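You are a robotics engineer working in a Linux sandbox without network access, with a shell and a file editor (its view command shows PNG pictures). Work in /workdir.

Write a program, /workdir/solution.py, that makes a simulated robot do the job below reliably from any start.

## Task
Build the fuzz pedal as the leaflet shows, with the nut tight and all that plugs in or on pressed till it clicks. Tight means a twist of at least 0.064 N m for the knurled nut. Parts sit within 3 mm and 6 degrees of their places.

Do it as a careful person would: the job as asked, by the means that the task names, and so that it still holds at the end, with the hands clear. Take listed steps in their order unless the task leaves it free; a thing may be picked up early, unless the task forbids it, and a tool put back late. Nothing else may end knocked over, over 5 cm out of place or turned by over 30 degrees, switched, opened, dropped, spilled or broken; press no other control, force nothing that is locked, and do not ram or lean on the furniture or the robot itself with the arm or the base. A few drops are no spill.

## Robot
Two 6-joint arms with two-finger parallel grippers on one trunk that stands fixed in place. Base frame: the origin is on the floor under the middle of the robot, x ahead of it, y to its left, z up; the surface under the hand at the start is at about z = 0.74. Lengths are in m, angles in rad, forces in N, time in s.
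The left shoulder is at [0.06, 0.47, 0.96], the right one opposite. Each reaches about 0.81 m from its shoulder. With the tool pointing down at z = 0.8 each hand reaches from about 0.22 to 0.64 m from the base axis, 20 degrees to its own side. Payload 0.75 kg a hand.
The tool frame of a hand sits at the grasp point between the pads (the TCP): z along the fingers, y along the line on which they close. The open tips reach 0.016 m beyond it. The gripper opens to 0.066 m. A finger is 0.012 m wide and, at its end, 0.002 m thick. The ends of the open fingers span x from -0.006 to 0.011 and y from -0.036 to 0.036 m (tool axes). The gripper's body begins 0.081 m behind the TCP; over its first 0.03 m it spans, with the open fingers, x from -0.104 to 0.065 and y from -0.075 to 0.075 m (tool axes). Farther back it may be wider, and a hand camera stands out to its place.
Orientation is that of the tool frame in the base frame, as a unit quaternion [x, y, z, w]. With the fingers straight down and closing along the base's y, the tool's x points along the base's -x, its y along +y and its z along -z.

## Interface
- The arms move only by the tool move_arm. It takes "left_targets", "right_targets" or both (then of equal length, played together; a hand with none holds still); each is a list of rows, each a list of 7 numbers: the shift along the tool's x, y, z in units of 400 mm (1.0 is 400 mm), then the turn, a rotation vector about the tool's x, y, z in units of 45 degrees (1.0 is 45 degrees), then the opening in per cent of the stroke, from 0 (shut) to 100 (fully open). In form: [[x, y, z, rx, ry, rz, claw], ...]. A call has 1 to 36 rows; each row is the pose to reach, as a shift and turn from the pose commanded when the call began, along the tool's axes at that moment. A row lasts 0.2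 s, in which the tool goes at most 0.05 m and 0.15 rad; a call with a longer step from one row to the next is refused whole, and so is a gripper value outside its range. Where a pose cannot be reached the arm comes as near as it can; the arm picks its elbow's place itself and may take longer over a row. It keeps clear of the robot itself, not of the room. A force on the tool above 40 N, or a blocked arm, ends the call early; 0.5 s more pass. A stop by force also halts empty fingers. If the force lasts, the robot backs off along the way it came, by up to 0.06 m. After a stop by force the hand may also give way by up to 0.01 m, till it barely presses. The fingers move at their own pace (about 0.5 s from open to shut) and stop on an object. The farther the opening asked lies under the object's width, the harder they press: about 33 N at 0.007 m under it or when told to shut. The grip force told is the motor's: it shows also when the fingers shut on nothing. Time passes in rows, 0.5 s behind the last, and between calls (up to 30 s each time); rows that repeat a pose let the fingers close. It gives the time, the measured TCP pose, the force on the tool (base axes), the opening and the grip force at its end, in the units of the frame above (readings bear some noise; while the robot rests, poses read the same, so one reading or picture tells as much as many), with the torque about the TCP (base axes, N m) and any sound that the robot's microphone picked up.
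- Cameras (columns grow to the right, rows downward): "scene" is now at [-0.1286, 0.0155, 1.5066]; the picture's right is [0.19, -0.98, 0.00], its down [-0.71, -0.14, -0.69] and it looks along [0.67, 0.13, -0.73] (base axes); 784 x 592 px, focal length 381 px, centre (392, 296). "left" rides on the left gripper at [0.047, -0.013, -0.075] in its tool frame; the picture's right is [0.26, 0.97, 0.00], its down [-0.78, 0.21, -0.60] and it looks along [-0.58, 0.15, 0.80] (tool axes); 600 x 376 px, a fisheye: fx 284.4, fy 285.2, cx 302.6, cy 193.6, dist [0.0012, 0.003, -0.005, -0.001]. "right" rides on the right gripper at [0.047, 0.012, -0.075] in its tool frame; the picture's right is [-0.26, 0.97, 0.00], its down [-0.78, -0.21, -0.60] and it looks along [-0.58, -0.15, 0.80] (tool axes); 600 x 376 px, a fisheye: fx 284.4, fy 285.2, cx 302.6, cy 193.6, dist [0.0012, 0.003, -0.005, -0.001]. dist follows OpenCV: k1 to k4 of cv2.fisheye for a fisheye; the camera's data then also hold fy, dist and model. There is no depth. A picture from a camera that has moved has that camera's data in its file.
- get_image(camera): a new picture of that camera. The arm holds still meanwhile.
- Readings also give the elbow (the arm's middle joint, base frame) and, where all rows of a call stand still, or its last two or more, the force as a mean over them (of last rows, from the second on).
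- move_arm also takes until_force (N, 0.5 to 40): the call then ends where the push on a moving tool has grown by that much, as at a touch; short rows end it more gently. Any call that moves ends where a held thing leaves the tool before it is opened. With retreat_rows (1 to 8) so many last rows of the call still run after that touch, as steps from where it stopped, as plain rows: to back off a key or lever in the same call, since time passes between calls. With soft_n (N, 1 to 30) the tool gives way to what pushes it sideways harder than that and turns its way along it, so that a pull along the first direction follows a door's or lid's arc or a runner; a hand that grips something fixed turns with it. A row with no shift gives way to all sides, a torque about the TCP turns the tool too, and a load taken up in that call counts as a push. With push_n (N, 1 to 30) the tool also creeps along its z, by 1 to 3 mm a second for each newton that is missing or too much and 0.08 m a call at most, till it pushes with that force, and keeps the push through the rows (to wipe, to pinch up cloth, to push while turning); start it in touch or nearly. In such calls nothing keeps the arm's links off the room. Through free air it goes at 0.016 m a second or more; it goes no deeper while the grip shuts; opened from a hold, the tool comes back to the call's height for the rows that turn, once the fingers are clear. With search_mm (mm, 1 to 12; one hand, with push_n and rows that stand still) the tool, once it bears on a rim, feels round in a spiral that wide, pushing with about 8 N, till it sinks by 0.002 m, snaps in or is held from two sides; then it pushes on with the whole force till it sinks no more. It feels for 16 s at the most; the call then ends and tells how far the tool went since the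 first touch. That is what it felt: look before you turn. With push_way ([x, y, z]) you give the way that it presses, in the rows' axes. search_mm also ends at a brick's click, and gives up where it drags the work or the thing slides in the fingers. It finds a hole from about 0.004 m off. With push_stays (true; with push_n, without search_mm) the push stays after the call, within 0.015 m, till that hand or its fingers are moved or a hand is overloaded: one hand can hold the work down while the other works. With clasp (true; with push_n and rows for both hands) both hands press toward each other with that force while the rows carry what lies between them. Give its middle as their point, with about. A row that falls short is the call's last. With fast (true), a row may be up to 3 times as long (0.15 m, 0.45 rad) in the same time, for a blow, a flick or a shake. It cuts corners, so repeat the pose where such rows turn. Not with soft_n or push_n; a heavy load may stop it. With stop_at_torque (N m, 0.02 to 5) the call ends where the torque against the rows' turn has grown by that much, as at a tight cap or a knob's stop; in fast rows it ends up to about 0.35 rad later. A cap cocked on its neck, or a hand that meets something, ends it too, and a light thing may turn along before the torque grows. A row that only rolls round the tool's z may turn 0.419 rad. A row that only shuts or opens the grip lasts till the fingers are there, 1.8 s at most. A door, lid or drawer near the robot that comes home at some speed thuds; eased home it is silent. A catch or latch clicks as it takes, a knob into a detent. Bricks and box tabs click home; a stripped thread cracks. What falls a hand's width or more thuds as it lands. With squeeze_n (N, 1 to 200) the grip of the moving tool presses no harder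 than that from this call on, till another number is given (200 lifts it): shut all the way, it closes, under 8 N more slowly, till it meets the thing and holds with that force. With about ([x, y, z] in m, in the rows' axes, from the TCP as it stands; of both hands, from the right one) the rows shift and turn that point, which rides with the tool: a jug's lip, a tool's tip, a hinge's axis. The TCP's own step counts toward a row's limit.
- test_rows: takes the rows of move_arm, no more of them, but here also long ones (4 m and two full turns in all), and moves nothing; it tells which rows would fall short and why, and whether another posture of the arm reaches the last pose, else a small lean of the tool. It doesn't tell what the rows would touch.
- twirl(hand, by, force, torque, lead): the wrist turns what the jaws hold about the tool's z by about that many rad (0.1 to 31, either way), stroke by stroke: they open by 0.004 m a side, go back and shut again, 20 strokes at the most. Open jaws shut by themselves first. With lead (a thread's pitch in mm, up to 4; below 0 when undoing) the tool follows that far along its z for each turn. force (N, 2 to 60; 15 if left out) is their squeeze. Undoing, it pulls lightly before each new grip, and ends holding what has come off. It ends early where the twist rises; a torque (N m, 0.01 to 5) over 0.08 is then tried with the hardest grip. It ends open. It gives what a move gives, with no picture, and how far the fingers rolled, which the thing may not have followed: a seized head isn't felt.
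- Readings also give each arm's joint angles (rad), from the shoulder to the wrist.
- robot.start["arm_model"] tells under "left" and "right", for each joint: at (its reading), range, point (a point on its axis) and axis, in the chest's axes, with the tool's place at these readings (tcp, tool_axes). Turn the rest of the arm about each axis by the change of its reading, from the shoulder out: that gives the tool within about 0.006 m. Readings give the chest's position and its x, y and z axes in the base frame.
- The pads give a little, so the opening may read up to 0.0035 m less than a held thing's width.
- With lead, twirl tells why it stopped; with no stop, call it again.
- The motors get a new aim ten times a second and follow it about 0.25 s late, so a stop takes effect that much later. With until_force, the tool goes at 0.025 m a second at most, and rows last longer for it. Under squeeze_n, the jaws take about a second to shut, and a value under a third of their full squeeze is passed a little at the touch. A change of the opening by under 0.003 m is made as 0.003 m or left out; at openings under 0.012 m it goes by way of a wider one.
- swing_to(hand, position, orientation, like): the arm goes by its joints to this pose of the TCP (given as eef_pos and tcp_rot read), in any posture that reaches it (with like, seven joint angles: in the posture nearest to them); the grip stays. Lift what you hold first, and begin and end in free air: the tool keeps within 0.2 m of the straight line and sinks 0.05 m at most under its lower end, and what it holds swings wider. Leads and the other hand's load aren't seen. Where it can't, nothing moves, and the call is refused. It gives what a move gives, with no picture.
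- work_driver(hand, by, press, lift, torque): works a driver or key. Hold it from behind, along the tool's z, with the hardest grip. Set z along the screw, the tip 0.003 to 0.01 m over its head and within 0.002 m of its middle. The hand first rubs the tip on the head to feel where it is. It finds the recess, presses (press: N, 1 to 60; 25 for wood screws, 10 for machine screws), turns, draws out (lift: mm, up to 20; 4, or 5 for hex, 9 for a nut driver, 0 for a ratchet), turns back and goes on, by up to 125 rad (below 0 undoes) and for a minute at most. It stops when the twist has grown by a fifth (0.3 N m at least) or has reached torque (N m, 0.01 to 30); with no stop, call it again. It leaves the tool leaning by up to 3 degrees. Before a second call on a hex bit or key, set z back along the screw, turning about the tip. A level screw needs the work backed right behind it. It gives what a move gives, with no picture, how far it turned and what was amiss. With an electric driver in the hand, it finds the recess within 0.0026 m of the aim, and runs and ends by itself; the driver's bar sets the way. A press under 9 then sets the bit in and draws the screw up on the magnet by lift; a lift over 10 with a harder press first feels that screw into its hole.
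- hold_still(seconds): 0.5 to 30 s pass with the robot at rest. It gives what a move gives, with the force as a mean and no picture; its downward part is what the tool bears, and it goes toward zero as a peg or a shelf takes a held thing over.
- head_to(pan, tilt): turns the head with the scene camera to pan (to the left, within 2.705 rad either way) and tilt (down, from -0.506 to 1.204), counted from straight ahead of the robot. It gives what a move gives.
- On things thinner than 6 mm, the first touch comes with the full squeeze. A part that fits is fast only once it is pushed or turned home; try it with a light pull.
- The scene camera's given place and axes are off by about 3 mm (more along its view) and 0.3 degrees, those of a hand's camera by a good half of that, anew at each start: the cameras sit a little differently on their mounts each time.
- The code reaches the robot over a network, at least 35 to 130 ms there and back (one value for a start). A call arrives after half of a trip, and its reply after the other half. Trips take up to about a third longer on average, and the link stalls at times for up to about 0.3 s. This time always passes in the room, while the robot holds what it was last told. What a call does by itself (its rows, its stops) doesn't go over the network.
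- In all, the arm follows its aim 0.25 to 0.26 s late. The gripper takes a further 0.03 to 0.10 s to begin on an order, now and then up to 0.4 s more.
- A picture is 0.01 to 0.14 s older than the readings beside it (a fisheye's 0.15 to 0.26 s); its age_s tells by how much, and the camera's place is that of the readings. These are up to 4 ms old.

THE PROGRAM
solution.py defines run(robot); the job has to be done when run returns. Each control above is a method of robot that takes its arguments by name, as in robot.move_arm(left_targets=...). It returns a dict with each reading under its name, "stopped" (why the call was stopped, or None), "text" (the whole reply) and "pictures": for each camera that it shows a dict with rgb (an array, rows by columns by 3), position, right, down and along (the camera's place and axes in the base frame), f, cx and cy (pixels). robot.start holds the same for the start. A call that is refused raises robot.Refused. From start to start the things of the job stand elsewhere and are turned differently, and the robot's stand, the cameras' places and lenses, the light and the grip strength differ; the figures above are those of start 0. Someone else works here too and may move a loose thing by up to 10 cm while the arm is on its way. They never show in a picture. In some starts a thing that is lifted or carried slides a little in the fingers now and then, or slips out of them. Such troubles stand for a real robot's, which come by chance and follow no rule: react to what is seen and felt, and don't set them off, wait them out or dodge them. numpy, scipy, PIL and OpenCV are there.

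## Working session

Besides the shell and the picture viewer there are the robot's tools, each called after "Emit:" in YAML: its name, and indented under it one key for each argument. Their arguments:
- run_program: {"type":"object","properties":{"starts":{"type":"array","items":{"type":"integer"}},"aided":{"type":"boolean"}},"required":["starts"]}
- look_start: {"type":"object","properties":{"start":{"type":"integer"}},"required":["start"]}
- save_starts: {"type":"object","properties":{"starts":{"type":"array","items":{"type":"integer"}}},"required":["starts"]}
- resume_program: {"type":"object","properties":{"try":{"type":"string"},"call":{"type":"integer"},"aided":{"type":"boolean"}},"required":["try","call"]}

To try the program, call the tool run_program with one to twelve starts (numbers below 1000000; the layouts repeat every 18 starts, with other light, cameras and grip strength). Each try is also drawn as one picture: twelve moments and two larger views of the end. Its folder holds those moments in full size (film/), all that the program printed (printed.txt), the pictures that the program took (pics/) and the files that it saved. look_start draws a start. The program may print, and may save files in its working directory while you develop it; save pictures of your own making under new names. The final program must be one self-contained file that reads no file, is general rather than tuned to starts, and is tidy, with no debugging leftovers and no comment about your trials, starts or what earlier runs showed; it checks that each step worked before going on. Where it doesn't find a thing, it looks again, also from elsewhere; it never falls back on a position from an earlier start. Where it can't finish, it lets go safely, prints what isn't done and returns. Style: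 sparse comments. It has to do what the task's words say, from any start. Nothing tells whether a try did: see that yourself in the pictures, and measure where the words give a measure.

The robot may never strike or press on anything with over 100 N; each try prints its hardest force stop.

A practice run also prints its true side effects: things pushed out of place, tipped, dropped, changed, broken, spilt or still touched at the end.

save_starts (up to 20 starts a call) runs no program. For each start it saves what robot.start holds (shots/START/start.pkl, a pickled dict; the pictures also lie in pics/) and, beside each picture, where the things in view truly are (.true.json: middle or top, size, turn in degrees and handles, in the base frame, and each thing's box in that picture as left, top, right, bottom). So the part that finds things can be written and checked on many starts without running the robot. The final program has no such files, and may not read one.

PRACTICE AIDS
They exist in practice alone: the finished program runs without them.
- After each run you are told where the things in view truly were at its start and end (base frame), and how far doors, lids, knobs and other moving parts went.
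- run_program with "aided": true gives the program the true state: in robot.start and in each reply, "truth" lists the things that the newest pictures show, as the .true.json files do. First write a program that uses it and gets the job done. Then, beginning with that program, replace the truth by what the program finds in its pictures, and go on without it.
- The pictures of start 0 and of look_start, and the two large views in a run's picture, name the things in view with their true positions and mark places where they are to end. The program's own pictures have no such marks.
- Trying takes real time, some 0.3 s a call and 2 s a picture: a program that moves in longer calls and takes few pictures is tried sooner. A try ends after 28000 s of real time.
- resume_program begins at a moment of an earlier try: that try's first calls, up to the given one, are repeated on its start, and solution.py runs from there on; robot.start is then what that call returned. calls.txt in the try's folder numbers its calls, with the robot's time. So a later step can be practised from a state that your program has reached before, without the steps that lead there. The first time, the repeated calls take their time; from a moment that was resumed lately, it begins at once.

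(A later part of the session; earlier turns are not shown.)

View /workdir/pics/m.png

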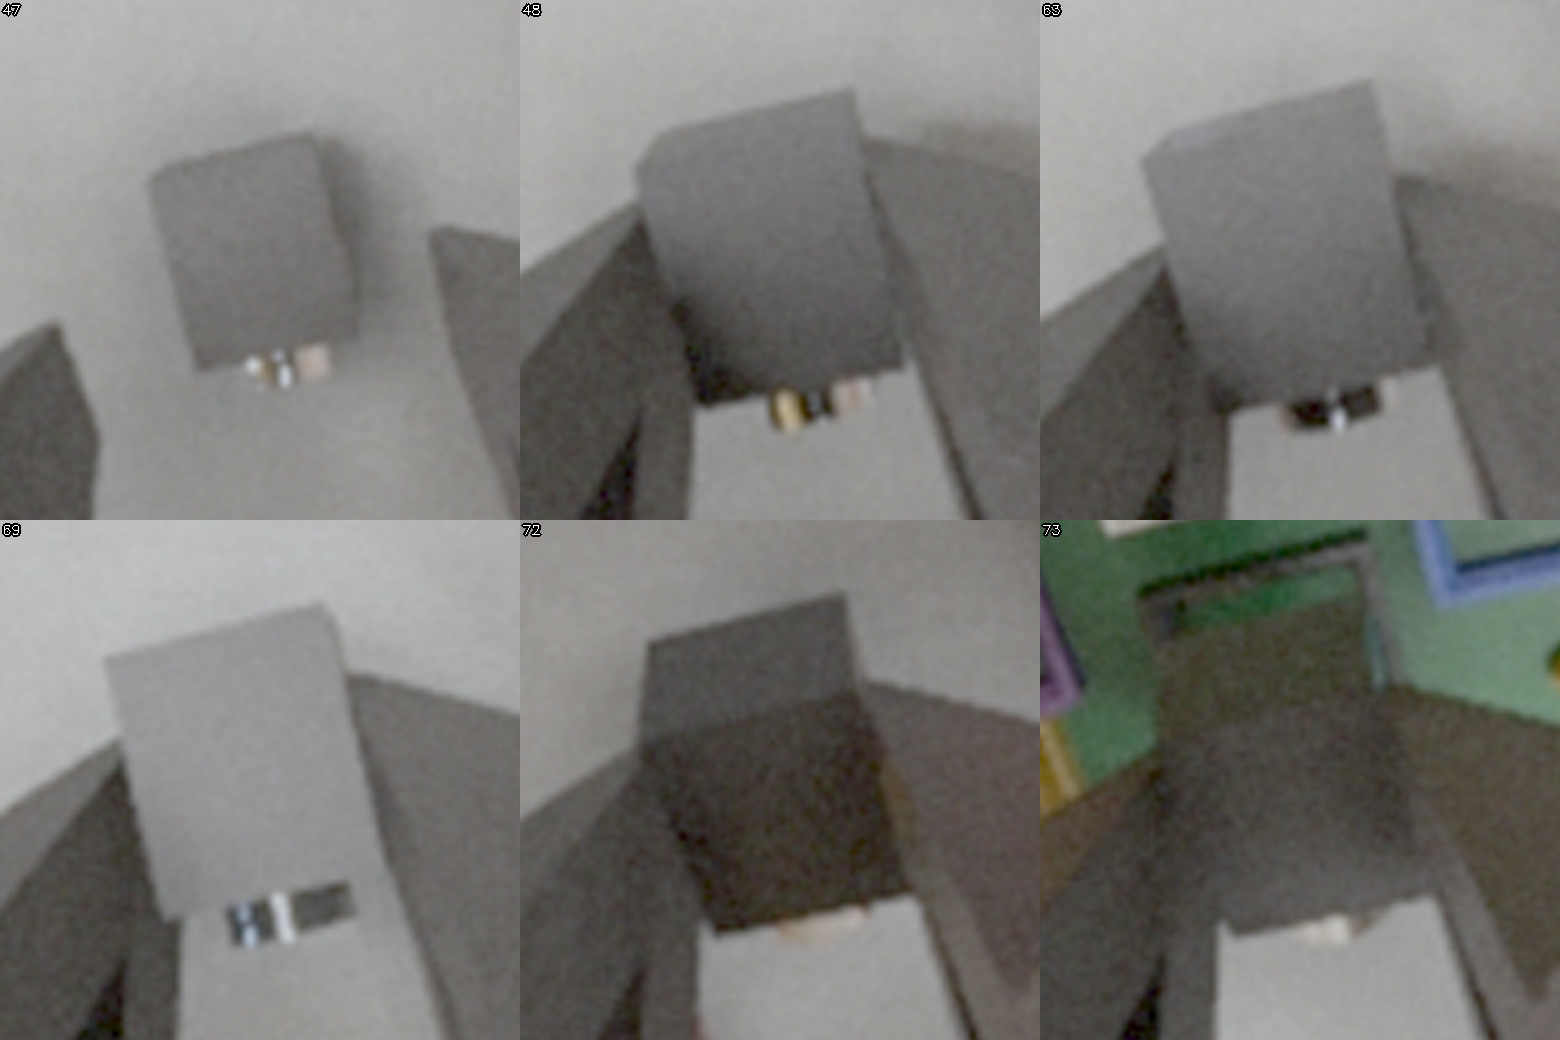

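```bash
cd /workdir && wc -l src/*.py dev/*.py dev/*.sh | tail -80 && cat src/a_geom.py src/b_model.py src/c_parts.py
```

```text
    91 src/a_geom.py
   152 src/b_model.py
   147 src/c_parts.py
   198 src/d_vision.py
    97 src/e_fit.py
   216 src/f_arm.py
   283 src/g_find.py
   101 src/h_plan.py
   246 src/i_moves.py
   280 src/j_job.py
    20 dev/L.py
    39 dev/L2.py
    37 dev/ba.py
    17 dev/bl.py
    12 dev/bl2.py
    25 dev/cal.py
    25 dev/cal2.py
    11 dev/cam.py
    47 dev/cover.py
    12 dev/d1.py
    16 dev/d2.py
    11 dev/d3.py
    21 dev/d4.py
    15 dev/d5.py
    18 dev/d6.py
    13 dev/dbg1.py
     7 dev/dbg2.py
    23 dev/e1.py
    19 dev/e2.py
    29 dev/e3.py
    28 dev/e4.py
    25 dev/e5.py
    75 dev/e6.py
    19 dev/e7.py
     9 dev/film.py
    34 dev/fing.py
    27 dev/fr.py
    18 dev/h2.py
    40 dev/h3.py
    49 dev/h4.py
   111 dev/harness.py
     8 dev/heights.py
    17 dev/ident.py
    11 dev/k.py
    15 dev/kin.py
    27 dev/lay.py
    10 dev/mkbench.py
    13 dev/notes.py
    52 dev/pm.py
     6 dev/q.py
     7 dev/raw.py
    21 dev/rect.py
    34 dev/sag.py
     8 dev/shape.py
    17 dev/t1.py
    16 dev/t2.py
    14 dev/t3.py
    39 dev/tplan.py
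    17 dev/ts.py
    40 dev/ts2.py
    31 dev/tsurvey.py
    13 dev/x1.py
    21 dev/x2.py
    23 dev/x3.py
    12 dev/x4.py
    45 dev/x5.py
    28 dev/x6.py
    32 dev/x7.py
    17 dev/x8.py
    22 dev/x9.py
   111 dev/xlib.py
     2 dev/build.sh
     3 dev/par.sh
    10 dev/rs.sh
  3405 total
"""Builds the fuzz pedal with two arms, steering by models of the parts fitted to the camera pictures."""
import copy
import itertools
import re
from contextlib import contextmanager
from functools import cached_property
from math import atan2, cos, hypot, pi, sin

import cv2
import numpy as np
from scipy import ndimage
from scipy.spatial import ConvexHull
from scipy.spatial.transform import Rotation

MM = 1e-3
DEG = pi / 180
TABLE = 0.74
UP = np.array([0.0, 0.0, 1.0])
HANDS = ("left", "right")


# ---------------------------------------------------------------- geometry

def unit(v):
    v = np.asarray(v, float)
    return v / (np.linalg.norm(v, axis=-1, keepdims=True) + 1e-12)


def rot(v):
    return cv2.Rodrigues(np.array(v, float))[0]


def rotvec(R):
    return Rotation.from_matrix(R).as_rotvec()


def rot_x(a):
    return np.array([[1, 0, 0], [0, cos(a), -sin(a)], [0, sin(a), cos(a)]])


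def rot_y(a):
    return np.array([[cos(a), 0, sin(a)], [0, 1, 0], [-sin(a), 0, cos(a)]])


def rot_z(a):
    return np.array([[cos(a), -sin(a), 0], [sin(a), cos(a), 0], [0, 0, 1]])


def pose(p=(0, 0, 0), R=np.eye(3)):
    T = np.eye(4)
    T[:3, :3], T[:3, 3] = R, p
    return T


def inv(T):
    return pose(-T[:3, :3].T @ T[:3, 3], T[:3, :3].T)


def apply(T, points):
    return np.asarray(points) @ T[:3, :3].T + T[:3, 3]


def nudge(T, d):
    """T shifted by d[:3] and turned by d[3:] about its own origin, in the parent's axes."""
    return pose(T[:3, 3] + d[:3], rot(d[3:]) @ T[:3, :3])


def offset(T, ref):
    """The nudge that takes ref to T."""
    return np.r_[T[:3, 3] - ref[:3, 3], rotvec(T[:3, :3] @ ref[:3, :3].T)]


def raised(T, dz):
    return nudge(T, np.array([0, 0, dz, 0, 0, 0]))


def heading(v):
    return np.arctan2(v[1], v[0])


def wrap(a):
    return (a + pi) % (2 * pi) - pi


def ramp(x, low, high):
    return np.clip((x - low) / (high - low), 0, 1)


def angle_between(a, b):
    return np.arccos(np.clip(unit(a) @ unit(b), -1, 1))


# ---------------------------------------------------------------- solid models (mm)

PALETTE = {
    "table": (130, 130, 130), "finger": (28, 26, 24), "black": (38, 38, 40), "white": (200, 197, 188),
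    "steel": (140, 138, 136), "plate": (120, 118, 116), "hole": (60, 60, 60), "red": (160, 42, 36),
    "yellow": (180, 140, 35), "blue": (47, 73, 155), "purple": (95, 55, 135), "green": (35, 140, 60),
    "board": (45, 100, 58), "gold": (165, 125, 55), "brass": (160, 115, 35), "orange": (205, 100, 40),
    "teal": (32, 85, 122), "cream": (175, 165, 140), "wood": (165, 125, 80), "gap": (110, 110, 110)}
COLOURS = list(PALETTE)


class Prism:
    """A convex solid between two polygons; trust weighs its outline in fits."""

    def __init__(self, low, high, colour, trust=1.0, creases=False, rounding=0.0):
        n = len(low)
        self.colour, self.trust, self.creases, self.rounding = colour, trust, creases, rounding * MM
        self.points = np.vstack([low, high]) * MM
        faces = [[i, (i + 1) % n, (i + 1) % n + n, i + n] for i in range(n)] + [range(n), range(n, 2 * n)]
        self.centre = self.points.mean(0)
        self.radius = np.linalg.norm(self.points - self.centre, axis=1).max()
        planes = []
        for face in faces:
            ring = self.points[list(face)]
            middle = ring.mean(0)
            normal = unit(np.cross(ring - middle, np.roll(ring, -1, 0) - middle).sum(0) / MM ** 2)
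            normal *= np.sign(normal @ (middle - self.centre))
            planes.append([*normal, normal @ middle])
        self.planes = np.array(planes)
        self.edges = np.array([e for i in range(n) for e in (
            (i, (i + 1) % n, i, n), (i + n, (i + 1) % n + n, i, n + 1), (i, i + n, i, (i - 1) % n))])

    def moved(self, T):
        low, high = np.split(apply(T, self.points) / MM, 2)
        return Prism(low, high, self.colour, self.trust, self.creases, self.rounding / MM)


def box(x, y, z0, z1, wx, wy, colour, **kw):
    ring = np.array([[-1, -1], [1, -1], [1, 1], [-1, 1]]) * [wx / 2, wy / 2] + [x, y]
    return Prism(np.c_[ring, [z0] * 4], np.c_[ring, [z1] * 4], colour, **kw)


def disc(x, y, z0, z1, width, colour, top=None, sides=20, turn=np.eye(3), **kw):
    a = np.arange(sides) * 2 * pi / sides
    ring = np.c_[np.cos(a), np.sin(a)] / (1 + np.cos(pi / sides))
    return Prism(np.c_[ring * width + [x, y], [z0] * sides] @ turn.T,
                 np.c_[ring * (top or width) + [x, y], [z1] * sides] @ turn.T, colour, **kw)


def frame(x, y, z0, z1, wx, wy, wall, rim, colour):
    """Four walls that narrow on the inside from wall to rim."""
    def side(k, width, z):
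        a, b = (wy / 2, wx / 2) if k % 2 else (wx / 2, wy / 2)
        return np.array([[a, -b, z], [a, b, z], [a - width, b - width, z], [a - width, width - b, z]]) @ rot_z(k * pi / 2).T + [x, y, 0]

    return [Prism(side(k, wall, z0), side(k, rim, z1), colour) for k in range(4)]


class Model:
    """A set of prisms, packed for ray casting and for sampling its edges."""

    def __init__(self, prisms):
        self.prisms = prisms
        first = np.cumsum([0] + [len(p.points) for p in prisms])
        self.points = np.vstack([p.points for p in prisms])
        self.edges = np.vstack([p.edges[:, :2] + k for p, k in zip(prisms, first)])
        self.normals = np.vstack([p.planes[p.edges[:, 2:], :3] for p in prisms])
        self.owner = np.concatenate([[i] * len(p.edges) for i, p in enumerate(prisms)])
        most = max(len(p.planes) for p in prisms)
        self.planes = np.array([np.resize(p.planes, (most, 4)) for p in prisms])
        self.centres = np.array([p.centre for p in prisms])
        self.radii = np.array([p.radius for p in prisms])
        self.colours = np.array([COLOURS.index(p.colour) for p in prisms])
        self.trust = np.array([p.trust for p in prisms])
        self.creases = np.array([p.creases for p in prisms])
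        self.rounding = np.array([p.rounding for p in prisms])
        self.low, self.high = self.points.min(0), self.points.max(0)
        self.centre = (self.low + self.high) / 2
        self.radius = np.linalg.norm(self.points - self.centre, axis=1).max()

    @cached_property
    def lattice(self):
        """Points that fill the model's bounding box."""
        axes = [np.linspace(a, b, int((b - a) / 0.012) + 2) for a, b in zip(self.low, self.high)]
        return np.stack(np.meshgrid(*axes), -1).reshape(-1, 3)

    def cast(self, origin, rays):
        """Depth and prism index (-1: none) of each ray's first hit."""
        depth, index = np.full(len(rays), np.inf), np.full(len(rays), -1)
        to = self.centres - origin
        ray, k = np.nonzero((to ** 2).sum(1) - np.maximum(rays @ to.T, 0) ** 2 < self.radii ** 2)
        if len(ray):
            gap = (self.planes[..., 3] - self.planes[..., :3] @ origin)[k]
            slope = np.einsum("nkj,nj->nk", self.planes[k, :, :3], rays[ray])
            t = gap / np.where(slope == 0, 1e-12, slope)
            enter, leave = np.where(slope < 0, t, 0).max(1), np.where(slope >= 0, t, np.inf).min(1)
            hit = np.nonzero(enter < leave)[0]
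            hit = hit[np.argsort(-enter[hit])]
            depth[ray[hit]], index[ray[hit]] = enter[hit], k[hit]
        return depth, index

    def distance(self, points):
        """How far each point lies outside the model; never more than it truly does."""
        return (np.einsum("kfj,nj->nkf", self.planes[..., :3], points) - self.planes[..., 3]).max(2).min(1)


class Placed:
    def shift(self, step):
        self.T = nudge(self.T, step)


class Body(Placed):
    """A model at a pose."""

    def __init__(self, name, model, T):
        self.name, self.model, self.T, self.traced = name, model, T, None

    @property
    def centre(self):
        return apply(self.T, self.model.centre)

    def at(self, T):
        return Body(self.name, self.model, T)

    @property
    def points(self):
        return apply(self.T, self.model.points)

    def gap_to(self, points):
        """How far points lie beside what it covers of the table."""
        if self.traced is not self.T:
            self.traced, self.sides = self.T, ConvexHull(self.points[:, :2]).equations
        return (points[..., :2] @ self.sides[:, :2].T + self.sides[:, 2]).max(-1)

    def distance(self, points):
        return self.model.distance(apply(inv(self.T), points))


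def cast(bodies, origin, rays):
    """Depth, body index and prism index of each ray's first hit."""
    depth, which, prism = np.full(len(rays), np.inf), np.full(len(rays), -1), np.full(len(rays), -1)
    for i, body in enumerate(bodies):
        to = body.centre - origin
        near = np.nonzero(to @ to - np.maximum(rays @ to, 0) ** 2 < body.model.radius ** 2)[0]
        if len(near):
            d, k = body.model.cast(apply(inv(body.T), origin), rays[near] @ body.T[:3, :3])
            nearer = d < depth[near]
            near = near[nearer]
            depth[near], which[near], prism[near] = d[nearer], i, k[nearer]
    return depth, which, prism



# ---------------------------------------------------------------- the kit (mm; +y is the pedal's knob end)

SOLID = dict(creases=True, rounding=0.4)
BOARD_Y, BOARD_Z, COVER_Z = 15.5, 14.0, 5.0
SOCKETS = {"red pot": (-13.5, 38.5, 20.8, 20.8), "yellow pot": (13.5, 38.5, 20.8, 20.8),
           "blue pot": (0, 14.5, 20.8, 20.8), "white jack": (-14.5, -9.5, 22.8, 19.8),
           "black jack": (14.5, -9.5, 22.8, 19.8), "switch": (0, -37.5, 21.8, 21.8),
           "transistor 1": (-18.5, -37.5, 14.8, 14.8), "transistor 2": (18.5, -37.5, 14.8, 14.8)}
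UPRIGHT, UPSIDE_DOWN = np.eye(3), rot_x(pi)


class Hold:
    """Where fingers may pinch a part: along one of its axes or any way round (None), tips by depths under centre."""

    def __init__(self, centre, axis, width, depths, merit=0.0):
        self.centre, self.axis, self.width = np.array(centre) * MM, axis, width * MM
        self.depths, self.merit = np.array(depths) * MM, merit


class Part:
    """A kind of part: its model, its holds, its place on the base, and the ways it can lie on the table.

    area is that of its key colour in mm2; turns counts its equivalent turns about its axis (0: round);
    it meets what takes it at entry mm over its place.
    """

    def __init__(self, prisms, key, area, holds, place=(0, 0, 0), entry=0.0, yaw=0.0, turns=1, rests=(UPRIGHT,)):
        self.model, self.key, self.area, self.holds, self.turns, self.rests = Model(prisms), key, area, holds, turns, rests
        self.place, self.entry = pose(np.array(place) * MM, rot_z(yaw)), entry * MM


def base_prisms():
    posts = [(s * 20, y) for s in (-1, 1) for y in (61.1, 30, -30.2)] + [(0, 6), (0, -22)]
    return ([box(0, 0, 0, 4.7, 60, 146, "plate", trust=0), box(0, 0, 4.7, COVER_Z, 60, 146, "steel", trust=0.4),
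             box(0, 0, COVER_Z, 8, 53.8, 140.2, "plate", trust=0.3)] +
            frame(0, -54.8, 8, 12.4, 52.6, 30.5, 1.8, 1.5, "black") +
            [disc(y, -x, 8, BOARD_Z, 7.2, "brass", sides=6, turn=rot_z(pi / 2)) for x, y in posts] +
            [disc(s * 20, 30, BOARD_Z, 19.6, 3.9, "brass", top=3.4, sides=8) for s in (-1, 1)] +
            [box(25.1, -54.8 + s * 6.4, 8, 20, 0.8, 5.8, "brass", trust=0.5) for s in (-1, 1)])


def board_prisms():
    colours = {"switch": "purple", "transistor": "gold"}
    prisms = [box(0, 0, 0, 2, 52, 105, "board")]
    for name, (x, y, wx, wy) in SOCKETS.items():
        prisms += frame(x, y, 2, 5.8, wx, wy, 2.25, 1.5, colours.get(name.split()[0], name.split()[0]))
    return prisms + [disc(s * 20, 14.5, 2, 2.05, 4.8, "hole", sides=10, trust=0.5) for s in (-1, 1)]


def cover_prisms():
    holes = [(-13.5, 54, 8.6), (13.5, 54, 8.6), (0, 30, 8.6), (0, -22, 13)]
    return [box(0, 0, 0, 30, 60, 146, "orange", **SOLID)] + [disc(x, y, 30, 30.05, w, "hole") for x, y, w in holes]


def make_kit():
    def socket(name, z=BOARD_Z + 2):
        return SOCKETS[name][0], SOCKETS[name][1] + BOARD_Y, z

    def ring(z0, z1, width, colour, **kw):
        return [disc(0, 0, z0, z1, width, colour, **kw), disc(0, 0, z1, z1 + 0.05, 12.5, "gap")]

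    def square(z, width, depths):
        return [Hold((0, 0, z), axis, width, depths) for axis in (0, 1)]

    def lengthwise(length, depth):
        return [Hold((0, 0, length / 2), 2, length, [depth, depth - 2.5], -1)]

    on_side, on_face = rot_y(pi / 2), (rot_x(pi / 2), rot_x(-pi / 2))
    kit = {
        "base": Part(base_prisms(), "brass", 40,
                     [Hold((0, -3, 3.5), 0, 60, [2.5]), Hold((0, -8, 11), 1, 35.8, [2], -0.3)]),
        "battery": Part([box(-4.85, 0, 0, 17, 35.3, 26, "teal", **SOLID), box(17.65, 0, 0, 17, 9.7, 26, "cream", **SOLID)] +
                        [box(24, s * 6.4, 5.5, 11.5, 3, 6, "steel", trust=0) for s in (-1, 1)], "teal", 900,
                        [Hold((0, 0, 11), 1, 26, [5.5, 3]), Hold((1.5, 0, 8.5), 0, 48, [3], -1)],
                        (-1.5, -54.8, 8), 4.4, rests=(UPRIGHT, *on_face)),
        "board": Part(board_prisms(), "board", 3000,
                      [Hold((0, 0, 1), 0, 52, [3.5]), Hold((0, 14.5, 4.5), 1, 20.8, [2], -1)], (0, BOARD_Y, BOARD_Z), 6),
        "switch": Part([box(0, 0, 0, 15, 17, 17, "purple", **SOLID), disc(0, 0, 15, 28.5, 11.6, "steel", trust=0.3),
                        disc(0, 0, 28.5, 34.5, 7, "steel", trust=0, sides=8), disc(0, 0, 34.5, 41, 9.4, "steel", trust=0.3)],
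                       "purple", 380, square(8.5, 17, [5.5, 3.5, 1.5]) + lengthwise(41, 4), socket("switch"), 3.8, turns=4,
                       rests=(rot_y(98 * DEG), UPRIGHT)),
        "cover": Part(cover_prisms(), "orange", 9000, [Hold((0, y, 22), 0, 60, [8], -abs(y) / 40) for y in (0, -20, 20)],
                      (0, 0, COVER_Z), 22),
        "washer": Part(ring(0, 1.6, 22, "white"), "white", 240, [Hold((0, 0, 0.8), None, 22, [2])],
                       socket("switch", COVER_Z + 30), 22, turns=0),
        "nut": Part(ring(0, 8, 20.6, "black"), "black", 280, [Hold((0, 0, 4.5), None, 20.6, [3])],
                    socket("switch", COVER_Z + 31.6), 20.4, turns=0, rests=(UPRIGHT, on_side)),
        "cap": Part([disc(0, 0, 0, 12.5, 20.2, "green", **SOLID)], "green", 380, [Hold((0, 0, 7), None, 20.2, [4])],
                    socket("switch", 48), 9, turns=0, rests=(UPRIGHT, on_side))}
    for name in ("transistor 1", "transistor 2"):
        kit[name] = Part([box(0, 0, 0, 5.6, 10, 10, "gold", **SOLID), disc(0, 0, 5.6, 14, 8.8, "brass", sides=16, rounding=0.6)],
                         "gold", 150, square(5.5, 10, [4, 3]) + square(8.5, 8.8, [2]) + lengthwise(14, 3), socket(name), 3.8,
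                         turns=4, rests=(rot_y(93 * DEG), UPRIGHT, UPSIDE_DOWN))
    for colour, yaw in (("white", pi), ("black", 0)):
        kit[f"{colour} jack"] = Part(
            [box(0, 0, 0, 15, 18, 15, colour, **SOLID), disc(-7.5, 0, 9, 12.2, 7.6, "steel", turn=on_side, sides=10, trust=0.3)],
            colour, 320, [Hold((0, 0, 8), 1, 15, [5, 3, 1]), Hold((1.6, 0, 8), 0, 21.2, [5], -1)], socket(f"{colour} jack"), 3.8, yaw,
            rests=(UPRIGHT, rot_y(-pi / 2)))
    for colour in ("blue", "yellow", "red"):
        kit[f"{colour} pot"] = Part(
            [box(0, 0, 0, 14, 16, 16, colour, **SOLID), disc(0, 0, 14, 20, 7.2, "steel", sides=12, trust=0.3),
             disc(0, 0, 20, 34, 6.2, "steel", sides=12, trust=0.3)],
            colour, 340, square(8, 16, [5, 3, 1]) + lengthwise(34, 5), socket(f"{colour} pot"), 3.8, turns=4,
            rests=(on_side, UPRIGHT))
        kit[f"{colour} knob"] = Part([disc(0, 0, 0, 16, 18.6, colour, top=16.8, **SOLID)], colour, 340,
                                     [Hold((0, 0, 9), None, 18.2, [5, 3])], socket(f"{colour} pot", 38), 12,
                                     rests=(UPRIGHT, rot_y(93 * DEG)))
    return kit


KIT = make_kit()
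STANDS = {"washer": Model([box(0, 0, -13, -10, 36, 36, "wood", trust=0.5), box(0, 0, -10, 0, 8, 28, "wood", creases=True)]),
          "board": Model([box(0, 0, -13, -10, 66, 119, "wood", trust=0.3), box(0, 0, -10, 0, 36, 111, "gap", trust=0)])}
ON_STAND = {name: Part(KIT[name].model.prisms + stand.prisms, KIT[name].key, KIT[name].area, [], turns=KIT[name].turns or 2)
            for name, stand in STANDS.items()}


def grid(*axes):
    return np.stack(np.meshgrid(*axes), -1).reshape(-1, len(axes))


# What tells a part's turn where its outline does not: points on it, how they stand out, and the turns to try.
MARKS = {"knob": (grid([0], np.linspace(2.5, 6.5, 9), [16]) * MM, lambda look: -np.hypot(look[:, 0], look[:, 1]), 120),
         "jack": (grid([11.5], np.linspace(-5, 5, 15), [11]) * MM, lambda look: np.abs(np.diff(look[:, 2])), 2),
         "washer": (np.vstack([grid([-4, 4], np.linspace(-13, 13, 14), [-2, -5, -8]),
                               grid([-3, 0, 3], [-14, 14], [-2, -5, -8])]) * MM, lambda look: -look[:, 2], 4)}


def finger_model(s):
    def section(x0, x1, y0, y1, z):
        return np.array([[x0, s * y0, z], [x1, s * y0, z], [x1, s * y1, z], [x0, s * y1, z]])

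    a = np.arange(12) * pi / 6
    knuckle = np.c_[19.5 + 10 * np.cos(a), 0 * a, -53 + 10 * np.sin(a)]
    return Model([Prism(section(-1.7, 8.2, -0.1, 1.45, 16.6), section(-23, 20.2, 5.8, 28, -43.5), "finger"),
                  Prism(knuckle + [0, s * 6, 0], knuckle + [0, s * 25, 0], "finger", trust=0),
                  box(3, s * 17, -90, -43, 46, 22, "finger", trust=0)])


FINGERS = {s: finger_model(s) for s in (-1, 1)}
FINGERTIP = np.array([3.25, 0, 16.6]) * MM


def fingers(gap):
    return [Body(f"finger {s}", model, pose([0, s * gap / 2, 0])) for s, model in FINGERS.items()]
```

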